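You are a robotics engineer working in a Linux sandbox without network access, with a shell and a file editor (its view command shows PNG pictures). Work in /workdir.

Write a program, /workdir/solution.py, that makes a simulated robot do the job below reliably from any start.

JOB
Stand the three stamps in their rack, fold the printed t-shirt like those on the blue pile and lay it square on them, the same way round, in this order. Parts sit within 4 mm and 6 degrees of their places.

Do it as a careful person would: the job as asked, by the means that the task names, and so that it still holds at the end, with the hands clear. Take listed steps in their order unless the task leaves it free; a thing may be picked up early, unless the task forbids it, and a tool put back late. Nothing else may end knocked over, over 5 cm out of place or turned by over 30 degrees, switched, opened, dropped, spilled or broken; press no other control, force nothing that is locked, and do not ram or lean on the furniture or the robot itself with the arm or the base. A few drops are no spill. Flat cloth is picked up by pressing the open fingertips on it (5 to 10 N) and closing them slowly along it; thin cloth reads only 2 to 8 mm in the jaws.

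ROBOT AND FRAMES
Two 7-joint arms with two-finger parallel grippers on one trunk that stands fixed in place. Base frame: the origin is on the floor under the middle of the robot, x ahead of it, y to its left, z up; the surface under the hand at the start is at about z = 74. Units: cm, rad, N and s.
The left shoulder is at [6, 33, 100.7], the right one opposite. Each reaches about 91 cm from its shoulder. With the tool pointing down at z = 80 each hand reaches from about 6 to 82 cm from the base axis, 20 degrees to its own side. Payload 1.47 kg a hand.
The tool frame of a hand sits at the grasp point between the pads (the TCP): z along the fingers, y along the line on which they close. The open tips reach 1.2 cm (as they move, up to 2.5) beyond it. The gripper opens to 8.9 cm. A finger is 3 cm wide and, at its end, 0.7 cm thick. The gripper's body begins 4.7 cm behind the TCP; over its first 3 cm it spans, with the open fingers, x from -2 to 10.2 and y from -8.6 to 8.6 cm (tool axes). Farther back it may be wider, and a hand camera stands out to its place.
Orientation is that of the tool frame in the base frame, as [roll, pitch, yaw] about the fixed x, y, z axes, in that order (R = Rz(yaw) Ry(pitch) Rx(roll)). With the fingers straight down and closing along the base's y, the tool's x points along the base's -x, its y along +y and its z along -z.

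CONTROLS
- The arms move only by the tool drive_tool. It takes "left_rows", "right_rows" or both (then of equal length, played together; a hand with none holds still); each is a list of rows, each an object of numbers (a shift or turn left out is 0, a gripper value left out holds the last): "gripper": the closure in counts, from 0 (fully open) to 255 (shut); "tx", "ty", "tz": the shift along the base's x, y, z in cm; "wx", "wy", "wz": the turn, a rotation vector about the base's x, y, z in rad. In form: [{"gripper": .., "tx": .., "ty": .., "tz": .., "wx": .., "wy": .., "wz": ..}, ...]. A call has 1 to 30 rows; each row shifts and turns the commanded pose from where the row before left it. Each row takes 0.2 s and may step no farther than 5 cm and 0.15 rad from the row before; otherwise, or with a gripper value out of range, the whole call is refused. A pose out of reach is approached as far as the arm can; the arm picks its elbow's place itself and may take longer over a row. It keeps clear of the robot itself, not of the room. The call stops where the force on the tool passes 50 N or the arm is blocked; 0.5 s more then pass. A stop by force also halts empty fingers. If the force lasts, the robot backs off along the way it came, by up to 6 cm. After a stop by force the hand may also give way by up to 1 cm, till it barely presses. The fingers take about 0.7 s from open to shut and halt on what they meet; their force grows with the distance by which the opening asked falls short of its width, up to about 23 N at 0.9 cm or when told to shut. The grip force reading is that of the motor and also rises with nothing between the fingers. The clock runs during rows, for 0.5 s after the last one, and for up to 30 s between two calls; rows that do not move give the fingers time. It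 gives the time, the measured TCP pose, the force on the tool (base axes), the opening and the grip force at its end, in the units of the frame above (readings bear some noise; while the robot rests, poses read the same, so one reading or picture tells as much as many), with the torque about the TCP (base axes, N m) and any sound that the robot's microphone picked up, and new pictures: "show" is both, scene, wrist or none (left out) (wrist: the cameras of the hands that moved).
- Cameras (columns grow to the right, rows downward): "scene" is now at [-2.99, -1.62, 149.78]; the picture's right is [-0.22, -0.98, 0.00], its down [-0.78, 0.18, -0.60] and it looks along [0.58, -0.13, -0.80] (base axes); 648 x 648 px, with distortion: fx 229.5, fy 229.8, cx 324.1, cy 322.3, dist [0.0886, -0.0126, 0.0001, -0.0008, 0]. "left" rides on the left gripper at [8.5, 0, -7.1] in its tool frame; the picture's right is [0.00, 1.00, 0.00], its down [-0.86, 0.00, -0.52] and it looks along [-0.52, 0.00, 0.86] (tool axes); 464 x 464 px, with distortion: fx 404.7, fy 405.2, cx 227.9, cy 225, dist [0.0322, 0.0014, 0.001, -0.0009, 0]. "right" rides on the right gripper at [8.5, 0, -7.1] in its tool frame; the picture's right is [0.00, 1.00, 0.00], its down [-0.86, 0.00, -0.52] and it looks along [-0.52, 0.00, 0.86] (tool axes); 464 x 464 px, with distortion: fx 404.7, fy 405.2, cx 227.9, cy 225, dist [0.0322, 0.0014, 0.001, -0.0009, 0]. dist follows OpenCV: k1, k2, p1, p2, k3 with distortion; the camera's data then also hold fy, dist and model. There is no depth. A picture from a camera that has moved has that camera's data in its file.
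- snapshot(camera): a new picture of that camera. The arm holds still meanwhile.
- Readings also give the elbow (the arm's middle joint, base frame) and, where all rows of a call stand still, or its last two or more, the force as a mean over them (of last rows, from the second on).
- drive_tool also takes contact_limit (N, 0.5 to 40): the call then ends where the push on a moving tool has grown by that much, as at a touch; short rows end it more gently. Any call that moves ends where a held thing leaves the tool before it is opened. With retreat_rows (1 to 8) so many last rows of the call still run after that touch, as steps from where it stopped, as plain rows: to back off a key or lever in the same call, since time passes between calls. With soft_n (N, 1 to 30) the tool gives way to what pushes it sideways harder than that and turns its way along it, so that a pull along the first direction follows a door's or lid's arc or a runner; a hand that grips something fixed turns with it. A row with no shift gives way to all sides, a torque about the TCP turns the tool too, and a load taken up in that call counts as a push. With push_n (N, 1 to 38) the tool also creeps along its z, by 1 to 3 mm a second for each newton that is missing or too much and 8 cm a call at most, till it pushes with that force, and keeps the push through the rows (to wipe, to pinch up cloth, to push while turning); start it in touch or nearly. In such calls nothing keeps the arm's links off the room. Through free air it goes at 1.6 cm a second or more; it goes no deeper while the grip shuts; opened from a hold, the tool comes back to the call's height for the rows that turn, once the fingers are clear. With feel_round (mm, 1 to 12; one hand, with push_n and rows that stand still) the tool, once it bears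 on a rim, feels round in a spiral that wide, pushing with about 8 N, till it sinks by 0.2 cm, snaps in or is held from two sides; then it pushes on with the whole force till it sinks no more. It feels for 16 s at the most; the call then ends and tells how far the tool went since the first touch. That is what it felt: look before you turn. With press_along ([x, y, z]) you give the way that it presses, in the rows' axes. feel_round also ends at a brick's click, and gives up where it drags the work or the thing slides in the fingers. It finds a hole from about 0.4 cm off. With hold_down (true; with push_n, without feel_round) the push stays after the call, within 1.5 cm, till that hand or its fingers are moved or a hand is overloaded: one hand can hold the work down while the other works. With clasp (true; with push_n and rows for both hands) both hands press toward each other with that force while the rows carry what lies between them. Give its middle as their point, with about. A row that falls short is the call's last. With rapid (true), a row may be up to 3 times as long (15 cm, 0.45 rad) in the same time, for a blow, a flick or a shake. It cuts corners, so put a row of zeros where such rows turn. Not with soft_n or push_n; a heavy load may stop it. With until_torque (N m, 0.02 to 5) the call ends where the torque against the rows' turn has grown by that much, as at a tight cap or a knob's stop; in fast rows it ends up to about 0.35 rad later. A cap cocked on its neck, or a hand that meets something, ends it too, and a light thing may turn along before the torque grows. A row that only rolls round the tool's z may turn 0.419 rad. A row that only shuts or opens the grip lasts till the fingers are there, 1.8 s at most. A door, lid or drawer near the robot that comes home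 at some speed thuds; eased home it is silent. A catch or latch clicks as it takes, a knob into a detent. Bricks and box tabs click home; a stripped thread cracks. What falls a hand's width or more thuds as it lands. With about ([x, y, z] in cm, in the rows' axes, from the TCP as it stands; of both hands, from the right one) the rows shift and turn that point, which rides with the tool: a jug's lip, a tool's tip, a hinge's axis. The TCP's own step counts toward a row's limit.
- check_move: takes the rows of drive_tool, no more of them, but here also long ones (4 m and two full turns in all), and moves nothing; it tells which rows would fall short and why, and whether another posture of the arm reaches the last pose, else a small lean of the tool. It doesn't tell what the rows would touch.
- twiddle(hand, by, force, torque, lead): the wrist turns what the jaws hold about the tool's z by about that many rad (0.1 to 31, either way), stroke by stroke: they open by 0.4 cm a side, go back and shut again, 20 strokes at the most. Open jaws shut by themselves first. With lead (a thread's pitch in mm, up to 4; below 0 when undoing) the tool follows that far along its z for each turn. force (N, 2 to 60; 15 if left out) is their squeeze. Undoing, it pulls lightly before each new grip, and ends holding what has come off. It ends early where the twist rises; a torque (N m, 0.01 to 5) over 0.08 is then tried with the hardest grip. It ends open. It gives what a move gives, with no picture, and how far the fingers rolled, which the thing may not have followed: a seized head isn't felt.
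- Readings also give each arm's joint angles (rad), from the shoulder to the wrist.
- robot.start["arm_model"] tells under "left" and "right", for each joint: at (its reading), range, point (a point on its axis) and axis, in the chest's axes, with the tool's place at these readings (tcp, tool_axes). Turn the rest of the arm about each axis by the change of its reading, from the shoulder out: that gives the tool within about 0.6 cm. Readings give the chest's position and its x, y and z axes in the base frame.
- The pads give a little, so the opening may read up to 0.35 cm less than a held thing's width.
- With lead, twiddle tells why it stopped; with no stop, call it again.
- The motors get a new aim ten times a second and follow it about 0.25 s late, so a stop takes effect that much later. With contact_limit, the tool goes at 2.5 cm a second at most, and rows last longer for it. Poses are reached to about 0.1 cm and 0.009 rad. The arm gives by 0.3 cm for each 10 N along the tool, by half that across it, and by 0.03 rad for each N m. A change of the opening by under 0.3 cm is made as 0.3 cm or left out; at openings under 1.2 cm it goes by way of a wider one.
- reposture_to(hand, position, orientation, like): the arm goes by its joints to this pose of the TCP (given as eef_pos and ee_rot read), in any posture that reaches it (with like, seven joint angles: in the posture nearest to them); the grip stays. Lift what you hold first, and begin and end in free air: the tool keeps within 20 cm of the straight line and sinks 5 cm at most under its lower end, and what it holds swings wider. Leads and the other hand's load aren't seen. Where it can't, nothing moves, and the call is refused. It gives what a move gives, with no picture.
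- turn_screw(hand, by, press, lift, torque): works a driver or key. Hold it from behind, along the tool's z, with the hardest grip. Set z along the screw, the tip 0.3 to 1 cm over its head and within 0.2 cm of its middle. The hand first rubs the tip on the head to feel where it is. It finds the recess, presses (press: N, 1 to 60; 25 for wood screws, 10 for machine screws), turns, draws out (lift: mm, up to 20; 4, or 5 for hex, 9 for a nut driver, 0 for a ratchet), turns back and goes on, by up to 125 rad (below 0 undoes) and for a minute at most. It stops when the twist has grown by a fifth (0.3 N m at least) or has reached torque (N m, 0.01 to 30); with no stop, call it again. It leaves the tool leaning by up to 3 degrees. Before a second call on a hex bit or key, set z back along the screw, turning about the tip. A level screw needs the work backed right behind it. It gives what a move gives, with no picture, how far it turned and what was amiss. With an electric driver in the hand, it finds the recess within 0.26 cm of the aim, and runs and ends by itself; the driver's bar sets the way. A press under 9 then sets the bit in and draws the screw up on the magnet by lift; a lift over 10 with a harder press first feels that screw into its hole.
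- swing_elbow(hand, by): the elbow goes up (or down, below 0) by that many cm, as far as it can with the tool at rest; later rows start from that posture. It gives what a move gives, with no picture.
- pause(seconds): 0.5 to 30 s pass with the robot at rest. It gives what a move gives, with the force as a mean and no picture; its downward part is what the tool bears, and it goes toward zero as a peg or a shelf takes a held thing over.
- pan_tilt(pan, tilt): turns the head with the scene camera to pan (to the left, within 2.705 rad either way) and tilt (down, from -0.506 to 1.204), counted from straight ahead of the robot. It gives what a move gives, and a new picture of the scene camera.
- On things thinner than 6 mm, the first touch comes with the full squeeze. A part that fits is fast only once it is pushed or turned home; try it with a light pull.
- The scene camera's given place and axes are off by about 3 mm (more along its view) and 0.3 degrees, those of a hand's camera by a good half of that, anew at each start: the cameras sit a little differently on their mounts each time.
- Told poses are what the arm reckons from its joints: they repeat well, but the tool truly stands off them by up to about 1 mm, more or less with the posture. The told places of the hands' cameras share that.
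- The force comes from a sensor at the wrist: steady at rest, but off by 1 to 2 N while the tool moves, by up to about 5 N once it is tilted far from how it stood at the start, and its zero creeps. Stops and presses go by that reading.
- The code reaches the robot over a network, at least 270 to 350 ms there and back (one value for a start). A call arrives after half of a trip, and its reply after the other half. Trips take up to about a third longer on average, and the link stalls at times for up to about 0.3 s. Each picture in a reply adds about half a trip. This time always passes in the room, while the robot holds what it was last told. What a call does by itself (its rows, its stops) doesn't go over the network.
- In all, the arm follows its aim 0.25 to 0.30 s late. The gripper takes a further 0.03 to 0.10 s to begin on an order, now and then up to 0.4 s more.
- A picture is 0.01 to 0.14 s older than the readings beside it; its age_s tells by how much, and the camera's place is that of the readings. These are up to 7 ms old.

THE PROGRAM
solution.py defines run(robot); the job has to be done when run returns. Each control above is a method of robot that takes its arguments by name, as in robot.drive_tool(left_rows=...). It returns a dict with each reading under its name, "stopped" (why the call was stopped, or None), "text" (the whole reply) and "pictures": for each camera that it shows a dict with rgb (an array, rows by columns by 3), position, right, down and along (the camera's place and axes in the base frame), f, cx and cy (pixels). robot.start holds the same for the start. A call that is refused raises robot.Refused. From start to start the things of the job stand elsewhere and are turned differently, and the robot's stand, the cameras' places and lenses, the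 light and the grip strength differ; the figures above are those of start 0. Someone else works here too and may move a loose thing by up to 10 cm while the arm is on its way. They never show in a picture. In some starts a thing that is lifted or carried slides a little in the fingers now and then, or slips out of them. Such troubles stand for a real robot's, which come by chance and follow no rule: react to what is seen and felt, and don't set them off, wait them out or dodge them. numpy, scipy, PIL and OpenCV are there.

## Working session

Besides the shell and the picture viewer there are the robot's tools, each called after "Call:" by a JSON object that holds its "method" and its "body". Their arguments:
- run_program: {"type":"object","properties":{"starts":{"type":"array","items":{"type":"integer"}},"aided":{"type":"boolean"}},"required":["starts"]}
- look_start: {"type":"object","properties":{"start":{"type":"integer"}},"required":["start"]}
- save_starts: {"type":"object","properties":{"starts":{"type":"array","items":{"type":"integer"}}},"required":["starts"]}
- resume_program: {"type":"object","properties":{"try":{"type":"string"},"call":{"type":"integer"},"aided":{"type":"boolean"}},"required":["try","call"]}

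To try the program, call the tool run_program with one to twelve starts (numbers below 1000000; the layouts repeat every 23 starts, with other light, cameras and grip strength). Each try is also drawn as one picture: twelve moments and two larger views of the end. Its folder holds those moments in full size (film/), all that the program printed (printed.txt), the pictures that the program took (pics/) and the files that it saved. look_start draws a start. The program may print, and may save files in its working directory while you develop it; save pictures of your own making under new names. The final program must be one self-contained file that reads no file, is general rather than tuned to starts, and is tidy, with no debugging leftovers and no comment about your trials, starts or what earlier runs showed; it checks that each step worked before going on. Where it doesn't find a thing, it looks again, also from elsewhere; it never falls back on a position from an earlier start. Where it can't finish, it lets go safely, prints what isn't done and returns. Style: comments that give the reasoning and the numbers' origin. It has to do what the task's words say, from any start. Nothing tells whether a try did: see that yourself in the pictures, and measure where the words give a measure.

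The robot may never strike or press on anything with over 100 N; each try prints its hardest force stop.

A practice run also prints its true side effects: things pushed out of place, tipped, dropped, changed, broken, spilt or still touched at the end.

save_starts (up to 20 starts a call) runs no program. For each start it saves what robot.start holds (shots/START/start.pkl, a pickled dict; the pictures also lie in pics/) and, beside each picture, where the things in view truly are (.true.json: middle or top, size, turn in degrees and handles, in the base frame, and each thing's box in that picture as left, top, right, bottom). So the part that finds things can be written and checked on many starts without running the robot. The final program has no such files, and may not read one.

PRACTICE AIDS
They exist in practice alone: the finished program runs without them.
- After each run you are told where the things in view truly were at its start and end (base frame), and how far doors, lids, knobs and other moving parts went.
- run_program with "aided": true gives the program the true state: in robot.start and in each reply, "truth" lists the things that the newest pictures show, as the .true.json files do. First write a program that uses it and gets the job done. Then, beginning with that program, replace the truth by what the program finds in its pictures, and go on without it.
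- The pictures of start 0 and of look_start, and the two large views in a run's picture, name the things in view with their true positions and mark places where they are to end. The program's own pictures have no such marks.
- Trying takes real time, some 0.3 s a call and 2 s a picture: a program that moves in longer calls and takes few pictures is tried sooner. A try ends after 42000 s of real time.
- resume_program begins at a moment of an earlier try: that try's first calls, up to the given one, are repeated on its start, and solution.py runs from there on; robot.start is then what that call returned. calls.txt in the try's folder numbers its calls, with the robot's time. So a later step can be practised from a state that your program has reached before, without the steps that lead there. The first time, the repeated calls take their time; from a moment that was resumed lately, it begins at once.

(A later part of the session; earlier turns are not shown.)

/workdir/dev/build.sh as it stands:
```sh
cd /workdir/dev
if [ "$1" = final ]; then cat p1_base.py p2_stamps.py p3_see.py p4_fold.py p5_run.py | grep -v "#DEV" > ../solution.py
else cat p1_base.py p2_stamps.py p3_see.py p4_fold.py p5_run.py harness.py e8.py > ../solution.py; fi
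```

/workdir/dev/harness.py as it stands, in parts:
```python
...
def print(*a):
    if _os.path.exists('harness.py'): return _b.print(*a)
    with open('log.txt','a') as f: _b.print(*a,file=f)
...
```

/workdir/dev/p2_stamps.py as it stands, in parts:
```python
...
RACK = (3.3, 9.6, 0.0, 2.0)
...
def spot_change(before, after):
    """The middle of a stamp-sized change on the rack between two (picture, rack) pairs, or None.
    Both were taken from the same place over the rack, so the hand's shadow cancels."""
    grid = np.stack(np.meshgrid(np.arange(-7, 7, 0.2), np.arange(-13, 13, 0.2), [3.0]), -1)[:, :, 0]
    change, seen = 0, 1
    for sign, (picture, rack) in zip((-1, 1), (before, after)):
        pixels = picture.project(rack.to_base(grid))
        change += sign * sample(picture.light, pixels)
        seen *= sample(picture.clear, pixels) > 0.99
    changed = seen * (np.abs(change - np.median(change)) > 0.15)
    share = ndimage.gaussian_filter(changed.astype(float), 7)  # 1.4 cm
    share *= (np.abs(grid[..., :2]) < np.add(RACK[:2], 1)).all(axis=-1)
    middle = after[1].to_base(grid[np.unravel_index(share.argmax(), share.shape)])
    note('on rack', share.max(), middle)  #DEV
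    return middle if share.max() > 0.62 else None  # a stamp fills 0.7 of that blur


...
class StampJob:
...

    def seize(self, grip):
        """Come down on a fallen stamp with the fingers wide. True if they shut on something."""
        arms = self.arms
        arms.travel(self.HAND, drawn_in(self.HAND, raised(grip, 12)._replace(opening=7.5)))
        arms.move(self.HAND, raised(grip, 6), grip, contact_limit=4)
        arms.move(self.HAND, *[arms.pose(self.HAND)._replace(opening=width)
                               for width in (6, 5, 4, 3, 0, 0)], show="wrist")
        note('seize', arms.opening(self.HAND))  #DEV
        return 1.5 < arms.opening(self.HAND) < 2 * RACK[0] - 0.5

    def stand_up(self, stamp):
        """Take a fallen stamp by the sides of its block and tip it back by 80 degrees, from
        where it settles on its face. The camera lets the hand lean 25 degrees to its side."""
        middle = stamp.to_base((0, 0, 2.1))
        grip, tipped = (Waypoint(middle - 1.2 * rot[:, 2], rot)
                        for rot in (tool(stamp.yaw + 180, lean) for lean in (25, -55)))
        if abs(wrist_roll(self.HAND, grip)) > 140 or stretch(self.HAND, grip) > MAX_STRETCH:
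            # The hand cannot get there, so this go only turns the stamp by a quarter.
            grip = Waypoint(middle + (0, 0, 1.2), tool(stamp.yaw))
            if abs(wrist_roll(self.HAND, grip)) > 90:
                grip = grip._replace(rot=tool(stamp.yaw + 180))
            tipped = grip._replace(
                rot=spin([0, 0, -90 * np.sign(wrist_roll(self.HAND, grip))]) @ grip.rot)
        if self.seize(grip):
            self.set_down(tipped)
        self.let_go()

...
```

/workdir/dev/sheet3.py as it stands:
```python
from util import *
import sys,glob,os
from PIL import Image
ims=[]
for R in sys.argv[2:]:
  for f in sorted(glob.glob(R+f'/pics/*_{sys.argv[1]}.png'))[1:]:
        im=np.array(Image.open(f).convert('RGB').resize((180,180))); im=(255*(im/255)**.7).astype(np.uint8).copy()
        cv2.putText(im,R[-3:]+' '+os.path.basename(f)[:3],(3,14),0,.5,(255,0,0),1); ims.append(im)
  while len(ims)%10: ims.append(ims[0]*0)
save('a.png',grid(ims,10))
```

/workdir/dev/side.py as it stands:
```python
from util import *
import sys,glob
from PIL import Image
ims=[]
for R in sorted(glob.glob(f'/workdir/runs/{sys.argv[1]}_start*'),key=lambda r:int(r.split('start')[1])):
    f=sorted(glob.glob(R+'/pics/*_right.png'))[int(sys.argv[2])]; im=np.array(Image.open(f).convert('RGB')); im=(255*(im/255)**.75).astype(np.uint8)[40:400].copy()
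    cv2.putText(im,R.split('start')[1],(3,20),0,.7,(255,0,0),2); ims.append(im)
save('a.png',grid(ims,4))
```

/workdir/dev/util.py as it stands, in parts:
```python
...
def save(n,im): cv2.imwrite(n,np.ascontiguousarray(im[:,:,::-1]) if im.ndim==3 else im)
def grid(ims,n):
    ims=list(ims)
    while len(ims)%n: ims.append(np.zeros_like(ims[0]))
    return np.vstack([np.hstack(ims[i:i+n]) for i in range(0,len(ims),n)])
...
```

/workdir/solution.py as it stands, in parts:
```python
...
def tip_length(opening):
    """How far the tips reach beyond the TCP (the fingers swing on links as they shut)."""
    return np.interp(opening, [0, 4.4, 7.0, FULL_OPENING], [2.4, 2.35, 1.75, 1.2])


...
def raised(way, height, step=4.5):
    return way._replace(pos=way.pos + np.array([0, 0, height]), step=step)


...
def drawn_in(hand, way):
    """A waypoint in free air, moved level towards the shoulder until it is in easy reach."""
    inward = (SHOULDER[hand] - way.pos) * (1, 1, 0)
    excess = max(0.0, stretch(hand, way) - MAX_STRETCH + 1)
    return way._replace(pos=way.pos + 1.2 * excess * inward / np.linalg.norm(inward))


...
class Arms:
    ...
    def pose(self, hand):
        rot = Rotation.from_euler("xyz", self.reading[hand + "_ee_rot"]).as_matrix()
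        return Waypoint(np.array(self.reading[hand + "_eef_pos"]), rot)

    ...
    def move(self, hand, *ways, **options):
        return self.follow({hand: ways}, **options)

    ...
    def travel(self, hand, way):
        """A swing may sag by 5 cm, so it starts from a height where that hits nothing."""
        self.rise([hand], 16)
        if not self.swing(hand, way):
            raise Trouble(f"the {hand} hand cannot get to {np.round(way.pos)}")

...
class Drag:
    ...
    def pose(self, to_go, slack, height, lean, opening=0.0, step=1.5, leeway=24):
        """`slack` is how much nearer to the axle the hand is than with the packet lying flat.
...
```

View /workdir/dev/a.png

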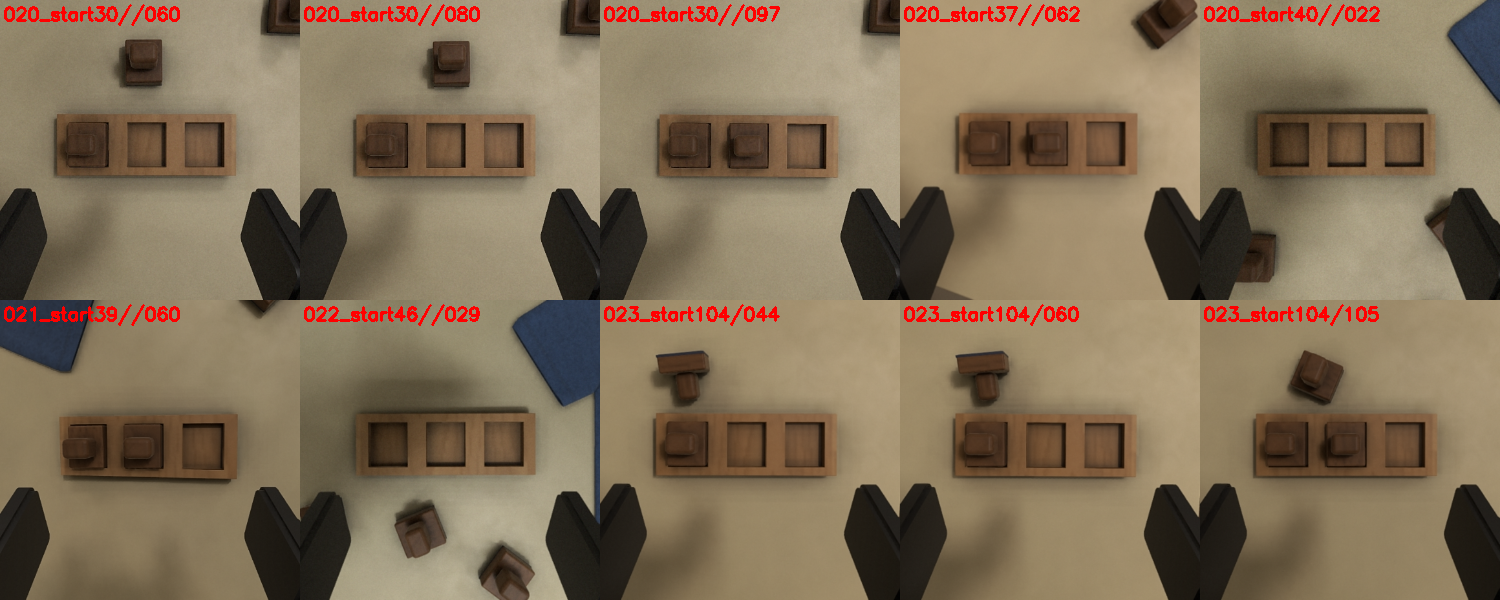

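```bash
cd /workdir/dev; cp p2_stamps.py p2_v023.py; cp ../solution.py solution_v023.py; python - <<'EOF'
s=open('p2_stamps.py').read()
a='''    share *= (np.abs(grid[..., :2]) < np.add(RACK[:2], 1)).all(axis=-1)
'''
b='''    share *= (np.abs(grid[..., :2]) < RACK[:2]).all(axis=-1)
'''
assert a in s; s=s.replace(a,b)
i=s.index('    def seize(self, grip):'); j=s.index('    def stand_up(')
print(s[i:j])
s=s[:i]+'''    def seize(self, grip):
        """Come down on a fallen stamp with the fingers wide. True if they shut on something."""
        arms, opening = self.arms, 7.5
        arms.travel(self.HAND, drawn_in(self.HAND, raised(grip, 12)._replace(opening=opening)))
        if not arms.move(self.HAND, raised(grip, 6), grip, contact_limit=4):
            # The tips have landed on something, and would jam on it as they reach out in shutting.
            room = tip_length(0) - tip_length(opening) + 0.2
            arms.move(self.HAND, raised(arms.pose(self.HAND), room))
        shut = arms.move(self.HAND, *[arms.pose(self.HAND)._replace(opening=width)
                                      for width in (6, 5, 4, 3, 0, 0)])
        return shut and 1.5 < arms.opening(self.HAND) < 2 * RACK[0] - 0.5

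'''+s[j:]
open('p2_stamps.py','w').write(s)
EOF
cat build.sh; sh build.sh final; diff solution_v023.py ../solution.py; awk 'length>100' ../solution.py; sed -n '1420,$p' ../solution.py
```

```text
    def seize(self, grip):
        """Come down on a fallen stamp with the fingers wide. True if they shut on something."""
        arms = self.arms
        arms.travel(self.HAND, drawn_in(self.HAND, raised(grip, 12)._replace(opening=7.5)))
        arms.move(self.HAND, raised(grip, 6), grip, contact_limit=4)
        arms.move(self.HAND, *[arms.pose(self.HAND)._replace(opening=width)
                               for width in (6, 5, 4, 3, 0, 0)], show="wrist")
        note('seize', arms.opening(self.HAND))  #DEV
        return 1.5 < arms.opening(self.HAND) < 2 * RACK[0] - 0.5


cd /workdir/dev
if [ "$1" = final ]; then cat p1_base.py p2_stamps.py p3_see.py p4_fold.py p5_run.py | grep -v "#DEV" > ../solution.py
else cat p1_base.py p2_stamps.py p3_see.py p4_fold.py p5_run.py harness.py e8.py > ../solution.py; fi
636c636
<     share *= (np.abs(grid[..., :2]) < np.add(RACK[:2], 1)).all(axis=-1)
---
>     share *= (np.abs(grid[..., :2]) < RACK[:2]).all(axis=-1)
788,793c788,796
<         arms = self.arms
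<         arms.travel(self.HAND, drawn_in(self.HAND, raised(grip, 12)._replace(opening=7.5)))
<         arms.move(self.HAND, raised(grip, 6), grip, contact_limit=4)
<         arms.move(self.HAND, *[arms.pose(self.HAND)._replace(opening=width)
<                                for width in (6, 5, 4, 3, 0, 0)], show="wrist")
<         return 1.5 < arms.opening(self.HAND) < 2 * RACK[0] - 0.5
---
>         arms, opening = self.arms, 7.5
>         arms.travel(self.HAND, drawn_in(self.HAND, raised(grip, 12)._replace(opening=opening)))
>         if not arms.move(self.HAND, raised(grip, 6), grip, contact_limit=4):
>             # The tips have landed on something, and would jam on it as they reach out in shutting.
>             room = tip_length(0) - tip_length(opening) + 0.2
>             arms.move(self.HAND, raised(arms.pose(self.HAND), room))
>         shut = arms.move(self.HAND, *[arms.pose(self.HAND)._replace(opening=width)
>                                       for width in (6, 5, 4, 3, 0, 0)])
>         return shut and 1.5 < arms.opening(self.HAND) < 2 * RACK[0] - 0.5
                         push_n=press, press_along=[0, 0, -1])
        self.arms.rise(HANDS, 16)

    def make_room(self, needs, spots, opening):
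        """Slide the shirt, pressed at `spots`, until it lies as the next folds need it."""
        room = Room(self.table, self.rack, self.pile)
        needs = partial(needs, room)
        pressed = {hand: (*spot, 0) for hand, spot in zip(HANDS, spots)}
        for _ in range(3):
            start = self.shirt.place
            if room.lack(start, needs) < 0.6:
                return
            goal = room.best_place(self.shirt, pressed, needs)
            if room.lack(goal, needs) > room.lack(start, needs) - 0.5:
                return
            pivots = np.linspace(start.at(PIVOT, 0, start.z), goal.at(PIVOT, 0, goal.z), 7)
            places = [Place(*pivot).at(-PIVOT, 0, start.z) for pivot in pivots]
            self.slide({hand: [press_pose(hand, place.to_base(spot), place.yaw + 180, opening)
                               for place in places] for hand, spot in pressed.items()})
            self.shirt = self.measure(goal)

    # The folds

    def fold_side(self, side):
        """Fold the right (-1) or the left side (1) under, with its sleeve."""
        first = side < 0
        if first:
            self.make_room(Room.side_fold_needs, ((-19, 12), (3, -12)), opening=6)
        place = self.shirt.place
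        line = side * SIDE_LINE
        hem, shoulder = self.shirt.span(0, line)
        ends = {"left": hem + 2.8, "right": shoulder - 2.8}  # the whole fingertips on the cloth
        # Side and sleeve are 16.5 cm wide, which sets the height, and they go up nearly over
        # the other fold's line, where the shirt stays on the table. The first fold is lifted
        # 3 cm higher and laid as much farther out, which draws its sleeve straight. The second
        # one would open the first that way.
        inward, top, end = (-15, 19, 3) if first else (-15, 16, 0.5)

        def tips(hand, out, up):
            return place.at(ends[hand], line + side * out, CLOTH + up).pos

        def leaned(hand):
            """The hand leans along the fold, as little as its reach needs."""
            for lean in sorted(range(-24, 25, 6), key=abs):
                rot = tool(place.yaw + 180, lean)
                if all(stretch(hand, tips_at(tips(hand, *corner), rot)) < MAX_STRETCH
                       for corner in ((0, 0), (inward, top), (end + 1.5, 0))):
                    return rot
            raise Mishap("a side fold is out of reach")

        rots = {hand: leaned(hand) for hand in HANDS}

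        def ways(out, up, step=2.4, opening=0.0):
            return {hand: tips_at(tips(hand, out, up), rots[hand], opening, step) for hand in HANDS}

        lift = [ways(-0.5, 2, 1), ways(-3, 7), ways(-8, top - 3), ways(inward + 1, top),
                ways(inward, top)]
        lay = [ways(inward + 2, top - 1), ways(end - 10, 10), ways(end - 6.5, 4.3),
               ways(end - 3, 2.3, 1.5), ways(end, 1.2, 1.2)]
        release = [ways(end, 1.2, 1, 2.2), ways(end + 1.5, 2, 1, 2.2), ways(end + 1.5, 5, 2.4, 2.2)]
        self.make_fold(ways(0, 0, opening=PINCH), lift + lay, release)
        self.shirt = self.measure(place.at(0, side * (end + 1), TABLE + 1.0))

    def fold_across(self, line, corners):
        """Pinch the strip up at `line` along its x, with a hand 2.2 cm in from each side where
        it holds the side's flap too, and carry it through corners (x, height, lean)."""
        edges = self.shirt.span(1, line, 2)
        ridge = self.shirt.place.at(line, np.mean(edges), TABLE + 0.7)
        half = np.ptp(edges) / 2 - 2.2

        def ways(x, up, lean, step=2.2, opening=0.0, apart=0.0):
            # Both hands lean alike, and more than asked where their reach needs it.
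            for more in range(0, 45, 3):
                both = {hand: ridge_pose(ridge.to_base((x, side * (half + apart), up)), ridge.yaw,
                                         side, lean + more, 0, opening, step)
                        for hand, side in zip(HANDS, (1, -1))}
                if all(stretch(hand, way) < MAX_STRETCH for hand, way in both.items()):
                    return both
            raise Mishap("a fold across is out of reach")

        end, low, lean = corners[-1]
        path = [ways(0, 2, 0, 1), *(ways(*corner) for corner in corners[:-1]),
                ways(end, low, lean, 1.2)]
        release = [ways(end, low + 0.3, lean, 1, 2.8), ways(end - 1.5, 2.8, lean, 1, 2.8),
                   ways(end - 3, 6.5, lean, 2.2, 2.8), ways(end - 3, 15, 0, 4.5, 2.8, apart=6)]
        self.make_fold(ways(0, 0, 0, opening=PINCH), path, release)

    def tuck_hem(self):
        """The lower half is too long to hang free without the sleeves rising and falling open.
        So its last 9 cm are turned under first, with the hands leaning to swing them back."""
        self.make_room(partial(Room.half_fold_needs, draw=TUCK_DRAW), ((-24, 4), (3, 0)), 8)
        self.fold_across(self.shirt.box[0][0] + 9,
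                         [(3.2, 6, 20), (8, 10, 40), (4, 7.5, 40), (0.5, 3.5, 40), (-2, 1.7, 40)])
        self.shirt = self.measure(self.shirt.place.at(-TUCK_DRAW, 0, TABLE + 1.0))

    def fold_in_half(self):
        """The fold goes in an arch over the tucked hem, and so unrolls the rest after it. The
        arch is as high as the 13 cm of cloth between the two, which keeps that taut."""
        self.make_room(partial(Room.half_fold_needs, overhang=4), ((-17, 4), (3, 0)), 8)
        low, high = self.shirt.box
        line = high[0] - COLLAR + HALF_LINE
        tuck = low[0] - line
        end = tuck - 11.5
        self.fold_across(line, [(-2, 7.4, 0), (tuck / 2, 11.7, 0), (tuck + 3, 13.5, 0),
                                (end + 7, 10.5, 10), (end + 3, 4.5, 20), (end, 1.7, 20)])
        self.shirt = self.measure(self.shirt.place.at(end + 1, 0, TABLE + 2.0), folded=True)

    # Onto the pile

    def lay_on_pile(self):
        """Only the right hand reaches the pile, and hanging from one hand the packet would
        crumple. So it is slid round behind the pile and dragged up from there, fold first:
        that is the one edge at which a pinch holds both of its halves."""
        self.measure_pile(self.pile.at(PRINT_OFFSET, 0, PILE_TOP))
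        goal = self.behind_pile()
        for _ in range(3):
            packet = self.shirt.centre
            if abs(flat(packet) - flat(goal)) < 3.5 and abs(wrap(packet.yaw - goal.yaw)) < 15:
                break
            self.slide_packet(goal)
        self.drag_onto_pile()

    def behind_pile(self):
        """The packet's place before the drag: pointing at the pile's collar, its fold 4.5 cm
        clear for a finger, and as little round to the left as reach and clutter allow."""
        collar = FOLDED[0] - 1.5
        for turn in range(20, 90, 5):
            way = heading(turn)
            clear = ((complex(*FOLDED) - collar) / way).real + 4.5
            middle = collar + (clear + FOLDED[0]) * way
            place = self.pile.at(middle.real, middle.imag, TABLE + 1.4, turn)
            # Leaning by over 36 degrees, only the corners of the tips would meet the cloth.
            pinch = ridge_pose(place.to_base((Drag.INSET - FOLDED[0], 0, -0.7)), place.yaw, -1,
                               lean=8, sideways=36)
            press = self.press_on(place, place, most=36)
            if (max(stretch("right", pinch) + 1, stretch("right", press)) < MAX_STRETCH
                    and gap_to_box(self.clutter, place, *FOLDED).min(initial=np.inf) > 3):
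                return place
        raise Mishap("there is no room behind the pile")

    @staticmethod
    def press_on(place, goal, most=50):
        """The pose that slides the packet at `place` towards `goal`. The hand presses 2 to 5 cm
        off its middle, on the side that will be nearest at the goal, and leans from there."""
        inward = goal.to_own(SHOULDER["right"]) * (1, 1, 0)
        spot = inward * np.clip(1 - 76 / np.linalg.norm(inward), 0.03, 0.06)
        return press_pose("right", place.to_base(spot), place.yaw + bearing(inward),
                          FULL_OPENING, most)

    def slide_packet(self, goal):
        """By way of a stop 27 cm to the pile's left, where the packet can turn clear of it."""
        start = self.shirt.centre
        start = start._replace(z=goal.z, yaw=goal.yaw + wrap(start.yaw - goal.yaw))
        back, left, _ = self.pile.to_own(goal.pos)
        left = max(left, min(27, self.pile.to_own(start.pos)[1]))
        stop = self.pile.at(back, left, goal.z, goal.yaw - self.pile.yaw)
        route = np.r_[np.linspace(start, stop, 7), np.linspace(stop, goal, 5)[1:]]
        path = [self.press_on(Place(*place), goal) for place in route]
        self.slide({"right": path})
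        self.shirt = self.measure(goal.at(PRINT_OFFSET, 0, TABLE + 2.0), folded=True)

    def drag_onto_pile(self):
        arms, packet = self.arms, self.shirt.centre._replace(z=TABLE + 1.2)
        for attempt in range(3):
            drag = Drag(packet, self.shirt.size[0], self.pile)
            self.come_down_on({"right": drag.grip()})
            if attempt == 0:
                self.check_unmoved()
            if (self.pinch(["right"]) and arms.move("right", *drag.path())
                    and self.holds_cloth(["right"])):
                arms.move("right", *drag.release())
                return
            packet = self.find_slipped()
        raise Trouble("the folded t-shirt keeps slipping from the fingers")

    def find_slipped(self):
        """A packet that has slipped lies behind the hand and in line with it. It may overlap the
        pile, blue on blue, so only its print tells just where."""
        self.arms.set_fingers(["right"], 3.5)
        pose = self.arms.pose("right")
        tips = Place(*(pose.pos + tip_length(0) * pose.rot[:, 2]), bearing(-pose.rot[:, 1]))
        on_pile = gap_to_box(flat(tips), self.pile, *FOLDED) < 0
        guess = tips.at(5, 0, (PILE_TOP if on_pile else TABLE) + 2.0)
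        plan = self.look_at(guess, folded=True)
        near = np.linalg.norm(plan.points - guess.pos, axis=-1) < PRINT_RADIUS + 3
        middle = find_print(plan, hull_of(plan.cloth()) & near)
        if middle is None:
            raise Mishap("the folded t-shirt slipped from the fingers")
        return Place(*middle, guess.yaw).at(-PRINT_OFFSET, 0, guess.z - 0.8)

    def pat_flat(self):
        """Pulling at one point raises a ridge on each side of it. The open fingers press both
        down and ease them outward."""
        widths = [7.5] * 10 + [8.0, 8.5, FULL_OPENING, FULL_OPENING]  # the press takes 2 s
        for x in (-7, -1):
            ridges = self.pile.at(x, 0, PILE_TOP + 3)
            self.come_down_on({"right": press_pose("right", ridges.pos, ridges.yaw + 180, 7.5)})
            self.arms.move("right", *[self.arms.pose("right")._replace(opening=width)
                                      for width in widths], push_n=6, press_along=[0, 0, -1])
            self.arms.rise(["right"], 16)

    def measure_on_pile(self):
        """From above, shirt and pile make one outline, which shows whatever overhangs."""
        self.shirt = self.measure(self.pile.at(PRINT_OFFSET, 0, PILE_TOP + 1.5), folded=True)

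    @property
    def outline(self):
        """The shirt's outline in the pile's axes."""
        return self.pile.to_own(self.shirt.place.to_base(self.shirt.rim))[:, :2]

    def square_up(self):
        """Where a shoulder overhangs by nearly as much as it may, a light press swings the shirt
        back about its fold. Only the upper half follows, so more than about a centimetre would
        bare the lower one."""
        self.measure_on_pile()
        shoulders = self.outline[self.outline[:, 0] > 3, 1]
        off_middle = (shoulders.min() + shoulders.max()) / 2
        if np.abs(shoulders).max() > FOLDED[1] + 2 and abs(off_middle) > 0.6:
            hinges = [self.pile.at(-9, 0, PILE_TOP + 1.8, -np.sign(off_middle) * turn)
                      for turn in range(9)]
            self.slide({"right": [press_pose("right", hinge.to_base((13, 0, 0)), hinge.yaw + 180, 6)
                                  for hinge in hinges]}, press=2)
            self.measure_on_pile()

    def check_result(self):
        """The print shows where the shirt's top lies, and that it is the right way round."""
        overhang = (np.abs(self.outline) - FOLDED).max()
        oversize = (np.ptp(self.outline, axis=0) - 2 * np.array(FOLDED)).max()
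        offset = abs(flat(self.pile.to_own(self.shirt.place.pos)) - PRINT_OFFSET)
        report = (f"its edges up to {overhang:.1f} cm and its size {oversize:.1f} cm beyond "
                  f"the pile's, and its print {offset:.1f} cm off theirs")
        if max(overhang, oversize, offset) > 2.5:
            raise Trouble(f"the t-shirt ended with {report}")
        print(f"The t-shirt lies on the pile, with {report}.")


# ----------------------------------------------------------------------------- the job

def survey_table(arms):
    """Turn the head so that it has the whole table in view, and find the table's edges."""
    for hand in HANDS:
        arms.park(hand)
    for pan, tilt in ((-0.15, 0.93), (-0.35, 1.05), (0.05, 0.8)):
        arms.reading = arms.robot.pan_tilt(pan=pan, tilt=tilt)
        table = find_table(arms.picture("scene"))
        if table is not None:
            return table
    raise Trouble("the table was not found")


def run(robot):
    arms = Arms(robot)
    to_do = ["standing the stamps in their rack", "laying the folded t-shirt neatly on the pile"]
    try:
        table = survey_table(arms)
        stamps = StampJob(arms, table)
        stamps.run()
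        print("The three stamps stand in their rack.")
        del to_do[0]
        ShirtJob(arms, table, stamps.rack).run()
    except (Trouble, robot.Refused) as trouble:
        print(f"Not done: {' and '.join(to_do)}, because {trouble}.")
    finally:
        try:
            arms.withdraw()
        except (Trouble, robot.Refused) as trouble:
            print(f"The hands are not parked, because {trouble}.")
```

```bash
cd /workdir && python -c "import solution" && python -m pyflakes solution.py 2>/dev/null; grep -n "note(\|open(\|pickle\|truth\|import os" solution.py
```

```text
(no output)
```

Call:
{"method": "run_program", "body": {"starts": [104,112,113,114,115,116,117,118,119,120,121,122]}}

```text
start 104: the program ran to its end; ended at 537 s after 192 calls; force stops 0; side effects: none; picture: runs/024_start104/film.png
truly, at the start (base frame, cm): stamp rack middle [60.7, 19.5, 75.0], turned -86.0 degrees; carved stamp middle [54.4, -5.2, 76.3], turned 171.0 degrees; carved stamp middle [57.5, 3.8, 76.3], turned -52.0 degrees; carved stamp middle [65.1, 4.8, 76.3], turned 38.0 degrees; printed t-shirt middle [70.1, -30.0, 74.2], its own corners (two of the hem, then the upper outer ends) [[47.0, -13.3, 74.2], [47.0, -46.6, 74.2], [81.6, -55.2, 74.3], [81.6, -4.8, 74.3]], the middle of its top edge [90.4, -30.0, 74.2], 100% lying open
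truly, at the end (base frame, cm): stamp rack middle [60.4, 19.8, 75.0], turned -87.0 degrees; carved stamp middle [54.3, 19.5, 77.3], turned -86.0 degrees; carved stamp middle [66.7, 20.0, 77.3], turned -87.0 degrees; carved stamp middle [60.5, 19.9, 77.3], turned 93.0 degrees; printed t-shirt middle [67.0, -68.8, 79.3], its own corners (two of the hem, then the upper outer ends) [[75.2, -66.0, 79.5], [75.7, -72.6, 78.8], [72.1, -66.6, 78.6], [71.4, -73.4, 79.5]], the middle of its top edge [78.9, -68.8, 78.3], 28% lying open
The three stamps stand in their rack.
The t-shirt lies on the pile, with its edges up to 0.8 cm and its size 0.3 cm beyond the pile's, and its print 0.7 cm off theirs.

start 112: the program ran to its end; ended at 452 s after 156 calls; force stops 0; side effects: none; picture: runs/024_start112/film.png
truly, at the start (base frame, cm): stamp rack middle [65.5, 32.0, 75.0], turned 27.0 degrees; carved stamp middle [38.5, 33.8, 76.3], turned 22.0 degrees; carved stamp middle [53.2, 17.2, 76.3], turned -131.0 degrees; carved stamp middle [42.7, 10.9, 76.3], turned -99.0 degrees; printed t-shirt middle [60.1, -10.0, 74.2], its own corners (two of the hem, then the upper outer ends) [[37.0, 6.7, 74.2], [37.0, -26.6, 74.2], [71.6, -35.2, 74.3], [71.6, 15.2, 74.3]], the middle of its top edge [80.4, -10.0, 74.2], 100% lying open
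truly, at the end (base frame, cm): stamp rack middle [65.1, 31.9, 75.0], turned 28.0 degrees; carved stamp middle [62.3, 37.3, 77.3], turned 28.0 degrees; carved stamp middle [65.2, 31.9, 77.3], turned -153.0 degrees; carved stamp middle [68.0, 26.4, 77.3], turned -152.0 degrees; printed t-shirt middle [62.0, -48.7, 79.4], its own corners (two of the hem, then the upper outer ends) [[70.8, -47.8, 79.2], [66.9, -54.1, 80.0], [69.5, -48.6, 78.6], [63.6, -53.7, 79.6]], the middle of its top edge [72.6, -51.8, 78.3], 27% lying open
The three stamps stand in their rack.
The t-shirt lies on the pile, with its edges up to 1.5 cm and its size 0.7 cm beyond the pile's, and its print 0.6 cm off theirs.

start 113: the program ran to its end; ended at 427 s after 156 calls; force stops 0; side effects: none; picture: runs/024_start113/film.png
truly, at the start (base frame, cm): stamp rack middle [59.5, 24.6, 75.0], turned -109.0 degrees; carved stamp middle [37.7, 18.2, 76.3], turned 138.0 degrees; carved stamp middle [66.5, 11.3, 76.3], turned -49.0 degrees; carved stamp middle [39.8, 5.5, 76.3], turned 179.0 degrees; printed t-shirt middle [60.1, -20.0, 74.2], its own corners (two of the hem, then the upper outer ends) [[37.0, -3.3, 74.2], [37.0, -36.6, 74.2], [71.6, -45.2, 74.3], [71.6, 5.2, 74.3]], the middle of its top edge [80.4, -20.0, 74.2], 100% lying open
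truly, at the end (base frame, cm): stamp rack middle [59.2, 24.4, 75.0], turned -108.0 degrees; carved stamp middle [59.3, 24.4, 77.3], turned 71.0 degrees; carved stamp middle [65.2, 22.5, 77.3], turned -108.0 degrees; carved stamp middle [53.4, 26.3, 77.3], turned -108.0 degrees; printed t-shirt middle [49.8, -57.1, 79.3], its own corners (two of the hem, then the upper outer ends) [[58.2, -50.0, 79.0], [58.6, -59.2, 79.1], [55.3, -53.3, 78.6], [53.0, -61.6, 79.4]], the middle of its top edge [61.5, -55.8, 78.3], 28% lying open; folded blue t-shirt middle [51.4, -56.3, 77.1], turned -84.0 degrees; folded blue t-shirt middle [52.8, -56.7, 75.0], turned -87.0 degrees
The three stamps stand in their rack.
The t-shirt lies on the pile, with its edges up to 0.7 cm and its size 0.9 cm beyond the pile's, and its print 1.4 cm off theirs.

start 114: the program ran to its end; ended at 448 s after 156 calls; force stops 0; side effects: none; picture: runs/024_start114/film.png
truly, at the start (base frame, cm): stamp rack middle [62.8, 26.8, 75.0], turned -74.0 degrees; carved stamp middle [60.0, 6.9, 76.3], turned 127.0 degrees; carved stamp middle [51.1, 5.1, 76.3], turned -57.0 degrees; carved stamp middle [41.7, 3.8, 76.3], turned 88.0 degrees; printed t-shirt middle [60.1, -20.0, 74.2], its own corners (two of the hem, then the upper outer ends) [[37.0, -3.3, 74.2], [37.0, -36.6, 74.2], [71.6, -45.2, 74.3], [71.6, 5.2, 74.3]], the middle of its top edge [80.4, -20.0, 74.2], 100% lying open
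truly, at the end (base frame, cm): stamp rack middle [62.4, 26.8, 75.0], turned -74.0 degrees; carved stamp middle [68.4, 28.5, 77.3], turned 105.0 degrees; carved stamp middle [62.4, 26.8, 77.3], turned -75.0 degrees; carved stamp middle [56.4, 25.1, 77.3], turned 106.0 degrees; printed t-shirt middle [60.2, -57.8, 79.3], its own corners (two of the hem, then the upper outer ends) [[67.4, -53.6, 79.1], [68.2, -60.2, 79.1], [66.7, -54.7, 78.7], [65.2, -61.9, 79.6]], the middle of its top edge [71.7, -57.0, 78.3], 28% lying open
The three stamps stand in their rack.
The t-shirt lies on the pile, with its edges up to 1.2 cm and its size 0.9 cm beyond the pile's, and its print 0.5 cm off theirs.

start 115: the program ran to its end; ended at 545 s after 199 calls; force stops 0; side effects: none; picture: runs/024_start115/film.png
truly, at the start (base frame, cm): stamp rack middle [57.5, 13.5, 75.0], turned 180.0 degrees; carved stamp middle [41.9, 6.9, 76.3], turned 143.0 degrees; carved stamp middle [48.8, 26.9, 76.3], turned -168.0 degrees; carved stamp middle [47.8, 16.4, 76.3], turned 112.0 degrees; printed t-shirt middle [60.1, -20.0, 74.2], its own corners (two of the hem, then the upper outer ends) [[37.0, -3.3, 74.2], [37.0, -36.6, 74.2], [71.6, -45.2, 74.3], [71.6, 5.2, 74.3]], the middle of its top edge [80.4, -20.0, 74.2], 100% lying open; lid middle [98.5, 28.0, 84.4], turned -90.0 degrees
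truly, at the end (base frame, cm): stamp rack middle [56.9, 14.0, 75.0], turned -179.0 degrees; carved stamp middle [57.0, 13.9, 77.3], turned 180.0 degrees; carved stamp middle [56.9, 20.2, 77.3], turned -180.0 degrees; carved stamp middle [57.1, 7.8, 77.3], turned -178.0 degrees; printed t-shirt middle [52.9, -59.1, 79.3], its own corners (two of the hem, then the upper outer ends) [[59.8, -56.2, 79.1], [60.3, -62.4, 79.2], [59.1, -56.5, 79.1], [56.0, -64.9, 79.6]], the middle of its top edge [64.5, -58.8, 78.3], 27% lying open; folded blue t-shirt middle [54.7, -59.0, 77.1], turned -92.0 degrees
The three stamps stand in their rack.
The t-shirt lies on the pile, with its edges up to 0.9 cm and its size 0.5 cm beyond the pile's, and its print 1.1 cm off theirs.

start 116: the program ran to its end; ended at 536 s after 201 calls; force stops 0; side effects: none; picture: runs/024_start116/film.png
truly, at the start (base frame, cm): stamp rack middle [43.0, 39.3, 75.0], turned 146.0 degrees; carved stamp middle [45.3, 7.9, 76.3], turned -146.0 degrees; carved stamp middle [48.5, 17.3, 76.3], turned -104.0 degrees; carved stamp middle [62.3, 16.2, 76.3], turned -65.0 degrees; printed t-shirt middle [55.1, -15.0, 74.2], its own corners (two of the hem, then the upper outer ends) [[32.0, 1.7, 74.2], [32.0, -31.6, 74.2], [66.6, -40.2, 74.3], [66.6, 10.2, 74.3]], the middle of its top edge [75.4, -15.0, 74.2], 100% lying open
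truly, at the end (base frame, cm): stamp rack middle [42.6, 39.1, 75.0], turned 146.0 degrees; carved stamp middle [42.7, 39.1, 77.3], turned -33.0 degrees; carved stamp middle [46.2, 44.3, 77.3], turned -34.0 degrees; carved stamp middle [39.2, 34.0, 77.3], turned 146.0 degrees; printed t-shirt middle [50.6, -52.7, 79.3], its own corners (two of the hem, then the upper outer ends) [[58.7, -48.2, 79.0], [58.7, -57.2, 79.1], [57.0, -50.5, 78.6], [53.8, -57.1, 79.5]], the middle of its top edge [62.3, -53.0, 78.3], 29% lying open; folded blue t-shirt middle [52.0, -52.9, 77.1], turned -94.0 degrees; folded blue t-shirt middle [53.0, -54.1, 75.0], turned -96.0 degrees
The three stamps stand in their rack.
The t-shirt lies on the pile, with its edges up to 0.8 cm and its size 0.8 cm beyond the pile's, and its print 1.0 cm off theirs.

start 117: the program ran to its end; ended at 479 s after 166 calls; force stops 0; side effects: none; picture: runs/024_start117/film.png
truly, at the start (base frame, cm): stamp rack middle [73.5, 23.8, 75.0], turned -161.0 degrees; carved stamp middle [58.0, 36.3, 76.3], turned -142.0 degrees; carved stamp middle [43.6, 17.3, 76.3], turned -40.0 degrees; carved stamp middle [63.2, 20.9, 76.3], turned 4.0 degrees; printed t-shirt middle [65.1, -15.0, 74.2], its own corners (two of the hem, then the upper outer ends) [[42.0, 1.7, 74.2], [42.0, -31.6, 74.2], [76.6, -40.2, 74.3], [76.6, 10.2, 74.3]], the middle of its top edge [85.4, -15.0, 74.2], 100% lying open
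truly, at the end (base frame, cm): stamp rack middle [73.1, 24.0, 75.0], turned -161.0 degrees; carved stamp middle [71.2, 29.8, 77.3], turned -161.0 degrees; carved stamp middle [75.2, 18.1, 77.3], turned 19.0 degrees; carved stamp middle [73.1, 24.0, 77.3], turned 19.0 degrees; printed t-shirt middle [54.9, -48.1, 79.3], its own corners (two of the hem, then the upper outer ends) [[60.3, -45.1, 79.2], [62.6, -51.6, 78.8], [60.7, -45.7, 78.7], [59.9, -52.9, 79.6]], the middle of its top edge [66.7, -48.0, 78.3], 29% lying open; folded blue t-shirt middle [56.2, -48.6, 77.1], turned -95.0 degrees
The three stamps stand in their rack.
The t-shirt lies on the pile, with its edges up to 1.1 cm and its size 0.7 cm beyond the pile's, and its print 0.7 cm off theirs.

start 118: the program ran to its end; ended at 478 s after 166 calls; force stops 0; side effects: none; picture: runs/024_start118/film.png
truly, at the start (base frame, cm): stamp rack middle [66.5, 21.9, 75.0], turned -172.0 degrees; carved stamp middle [53.7, 10.3, 76.3], turned 59.0 degrees; carved stamp middle [51.5, 27.2, 76.3], turned 165.0 degrees; carved stamp middle [43.0, 14.1, 76.3], turned -87.0 degrees; printed t-shirt middle [65.1, -15.0, 74.2], its own corners (two of the hem, then the upper outer ends) [[42.0, 1.7, 74.2], [42.0, -31.6, 74.2], [76.6, -40.2, 74.3], [76.6, 10.2, 74.3]], the middle of its top edge [85.4, -15.0, 74.2], 100% lying open
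truly, at the end (base frame, cm): stamp rack middle [66.2, 22.2, 75.0], turned -172.0 degrees; carved stamp middle [66.3, 22.1, 77.3], turned 8.0 degrees; carved stamp middle [67.1, 16.0, 77.3], turned -171.0 degrees; carved stamp middle [65.4, 28.3, 77.3], turned 8.0 degrees; printed t-shirt middle [62.4, -53.3, 79.3], its own corners (two of the hem, then the upper outer ends) [[71.2, -51.6, 79.1], [71.1, -56.5, 79.0], [68.0, -49.9, 79.0], [65.6, -57.9, 79.5]], the middle of its top edge [73.9, -53.3, 78.3], 27% lying open
The three stamps stand in their rack.
The t-shirt lies on the pile, with its edges up to 0.4 cm and its size 0.1 cm beyond the pile's, and its print 0.9 cm off theirs.

start 119: the program ran to its end; ended at 488 s after 166 calls; force stops 0; side effects: none; picture: runs/024_start119/film.png
truly, at the start (base frame, cm): stamp rack middle [65.5, 29.1, 75.0], turned -174.0 degrees; carved stamp middle [44.8, 11.5, 76.3], turned 112.0 degrees; carved stamp middle [55.7, -0.6, 76.3], turned -89.0 degrees; carved stamp middle [48.2, 4.2, 76.3], turned -172.0 degrees; printed t-shirt middle [65.1, -25.0, 74.2], its own corners (two of the hem, then the upper outer ends) [[42.0, -8.3, 74.2], [42.0, -41.6, 74.2], [76.6, -50.2, 74.3], [76.6, 0.2, 74.3]], the middle of its top edge [85.4, -25.0, 74.2], 100% lying open
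truly, at the end (base frame, cm): stamp rack middle [65.0, 29.9, 75.0], turned -173.0 degrees; carved stamp middle [65.8, 23.7, 77.3], turned -172.0 degrees; carved stamp middle [65.1, 29.8, 77.3], turned 7.0 degrees; carved stamp middle [64.2, 36.0, 77.3], turned -174.0 degrees; printed t-shirt middle [57.9, -65.4, 79.3], its own corners (two of the hem, then the upper outer ends) [[64.4, -60.7, 79.4], [66.9, -65.8, 79.0], [63.4, -62.4, 79.4], [64.0, -69.5, 79.5]], the middle of its top edge [68.8, -62.2, 78.3], 28% lying open
The three stamps stand in their rack.
The t-shirt lies on the pile, with its edges up to 0.9 cm and its size 0.1 cm beyond the pile's, and its print 0.9 cm off theirs.

start 120: the program ran to its end; ended at 543 s after 192 calls; force stops 0; side effects: none; picture: runs/024_start120/film.png
truly, at the start (base frame, cm): stamp rack middle [73.0, 28.8, 75.0], turned 97.0 degrees; carved stamp middle [49.8, 31.0, 76.3], turned -42.0 degrees; carved stamp middle [47.8, 14.5, 76.3], turned -64.0 degrees; carved stamp middle [58.1, 35.7, 76.3], turned -4.0 degrees; printed t-shirt middle [65.1, -10.0, 74.2], its own corners (two of the hem, then the upper outer ends) [[42.0, 6.7, 74.2], [42.0, -26.6, 74.2], [76.6, -35.2, 74.3], [76.6, 15.2, 74.3]], the middle of its top edge [85.4, -10.0, 74.2], 100% lying open
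truly, at the end (base frame, cm): stamp rack middle [72.5, 29.0, 75.0], turned 97.0 degrees; carved stamp middle [72.6, 29.0, 77.3], turned -83.0 degrees; carved stamp middle [66.4, 28.3, 77.3], turned -83.0 degrees; carved stamp middle [78.8, 29.6, 77.3], turned -83.0 degrees; printed t-shirt middle [54.1, -43.5, 79.3], its own corners (two of the hem, then the upper outer ends) [[62.7, -40.1, 79.0], [60.8, -48.6, 79.0], [60.8, -42.3, 78.7], [57.8, -48.3, 79.5]], the middle of its top edge [66.2, -43.6, 78.3], 30% lying open; folded blue t-shirt middle [56.0, -43.9, 77.1], turned -99.0 degrees
The three stamps stand in their rack.
The t-shirt lies on the pile, with its edges up to 1.1 cm and its size 1.8 cm beyond the pile's, and its print 1.3 cm off theirs.

start 121: the program ran to its end; ended at 478 s after 166 calls; force stops 0; side effects: none; picture: runs/024_start121/film.png
truly, at the start (base frame, cm): stamp rack middle [71.0, 27.4, 75.0], turned -111.0 degrees; carved stamp middle [70.2, 15.3, 76.3], turned 98.0 degrees; carved stamp middle [57.0, 2.0, 76.3], turned -91.0 degrees; carved stamp middle [51.9, 19.0, 76.3], turned -20.0 degrees; printed t-shirt middle [65.1, -20.0, 74.2], its own corners (two of the hem, then the upper outer ends) [[42.0, -3.3, 74.2], [42.0, -36.6, 74.2], [76.6, -45.2, 74.3], [76.6, 5.2, 74.3]], the middle of its top edge [85.4, -20.0, 74.2], 100% lying open
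truly, at the end (base frame, cm): stamp rack middle [70.5, 27.3, 75.0], turned -111.0 degrees; carved stamp middle [76.4, 25.1, 77.3], turned 70.0 degrees; carved stamp middle [70.6, 27.2, 77.3], turned -111.0 degrees; carved stamp middle [64.8, 29.5, 77.3], turned 69.0 degrees; printed t-shirt middle [59.6, -58.0, 79.4], its own corners (two of the hem, then the upper outer ends) [[68.6, -55.2, 78.9], [65.7, -62.7, 79.3], [65.9, -57.3, 78.9], [63.3, -62.9, 80.7]], the middle of its top edge [70.6, -58.7, 78.3], 27% lying open
The three stamps stand in their rack.
The t-shirt lies on the pile, with its edges up to 0.6 cm and its size 0.4 cm beyond the pile's, and its print 0.7 cm off theirs.

start 122: the program ran to its end; ended at 458 s after 169 calls; force stops 0; side effects: none; picture: runs/024_start122/film.png
truly, at the start (base frame, cm): stamp rack middle [54.9, 11.7, 75.0], turned -85.0 degrees; carved stamp middle [38.0, 11.6, 76.3], turned -103.0 degrees; carved stamp middle [40.2, -4.3, 76.3], turned 2.0 degrees; carved stamp middle [51.1, -10.3, 76.3], turned -4.0 degrees; printed t-shirt middle [60.1, -30.0, 74.2], its own corners (two of the hem, then the upper outer ends) [[37.0, -13.3, 74.2], [37.0, -46.6, 74.2], [71.6, -55.2, 74.3], [71.6, -4.8, 74.3]], the middle of its top edge [80.4, -30.0, 74.2], 100% lying open
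truly, at the end (base frame, cm): stamp rack middle [54.6, 12.3, 75.0], turned -85.0 degrees; carved stamp middle [60.9, 12.8, 77.3], turned -86.0 degrees; carved stamp middle [48.5, 11.8, 77.3], turned 95.0 degrees; carved stamp middle [54.7, 12.3, 77.3], turned 95.0 degrees; printed t-shirt middle [52.5, -66.1, 79.3], its own corners (two of the hem, then the upper outer ends) [[58.4, -63.9, 79.5], [60.3, -70.9, 78.9], [58.2, -64.6, 79.3], [56.5, -71.2, 79.5]], the middle of its top edge [63.9, -67.9, 78.3], 28% lying open
The three stamps stand in their rack.
The t-shirt lies on the pile, with its edges up to 0.8 cm and its size 0.7 cm beyond the pile's, and its print 1.1 cm off theirs.
```

```bash
cd /workdir/dev && python side.py 024 -1; python -c "
from PIL import Image
im=Image.open('a.png'); im.resize((1392,810),Image.LANCZOS).save('final024.png')"; for d in ../runs/024_start*; do echo ${d: -3} $(ls $d/pics/*_left.png | wc -l) $(ls $d/pics/*_right.png | wc -l) $(wc -l < $d/printed.txt); done | tr '\n' ';'; sed -i 's/resize((180,180))/resize((120,120))/; s/%10/%14/; s/grid(ims,10)/grid(ims,14)/' sheet3.py; python sheet3.py left ../runs/024_start115 ../runs/024_start116 ../runs/024_start120 ../runs/024_start122
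```

```text
104 30 14 2;112 23 12 2;113 23 12 2;114 23 12 2;115 41 12 2;116 39 12 2;117 23 13 2;118 23 13 2;119 23 13 2;120 30 14 2;121 23 13 2;122 29 12 2;
```

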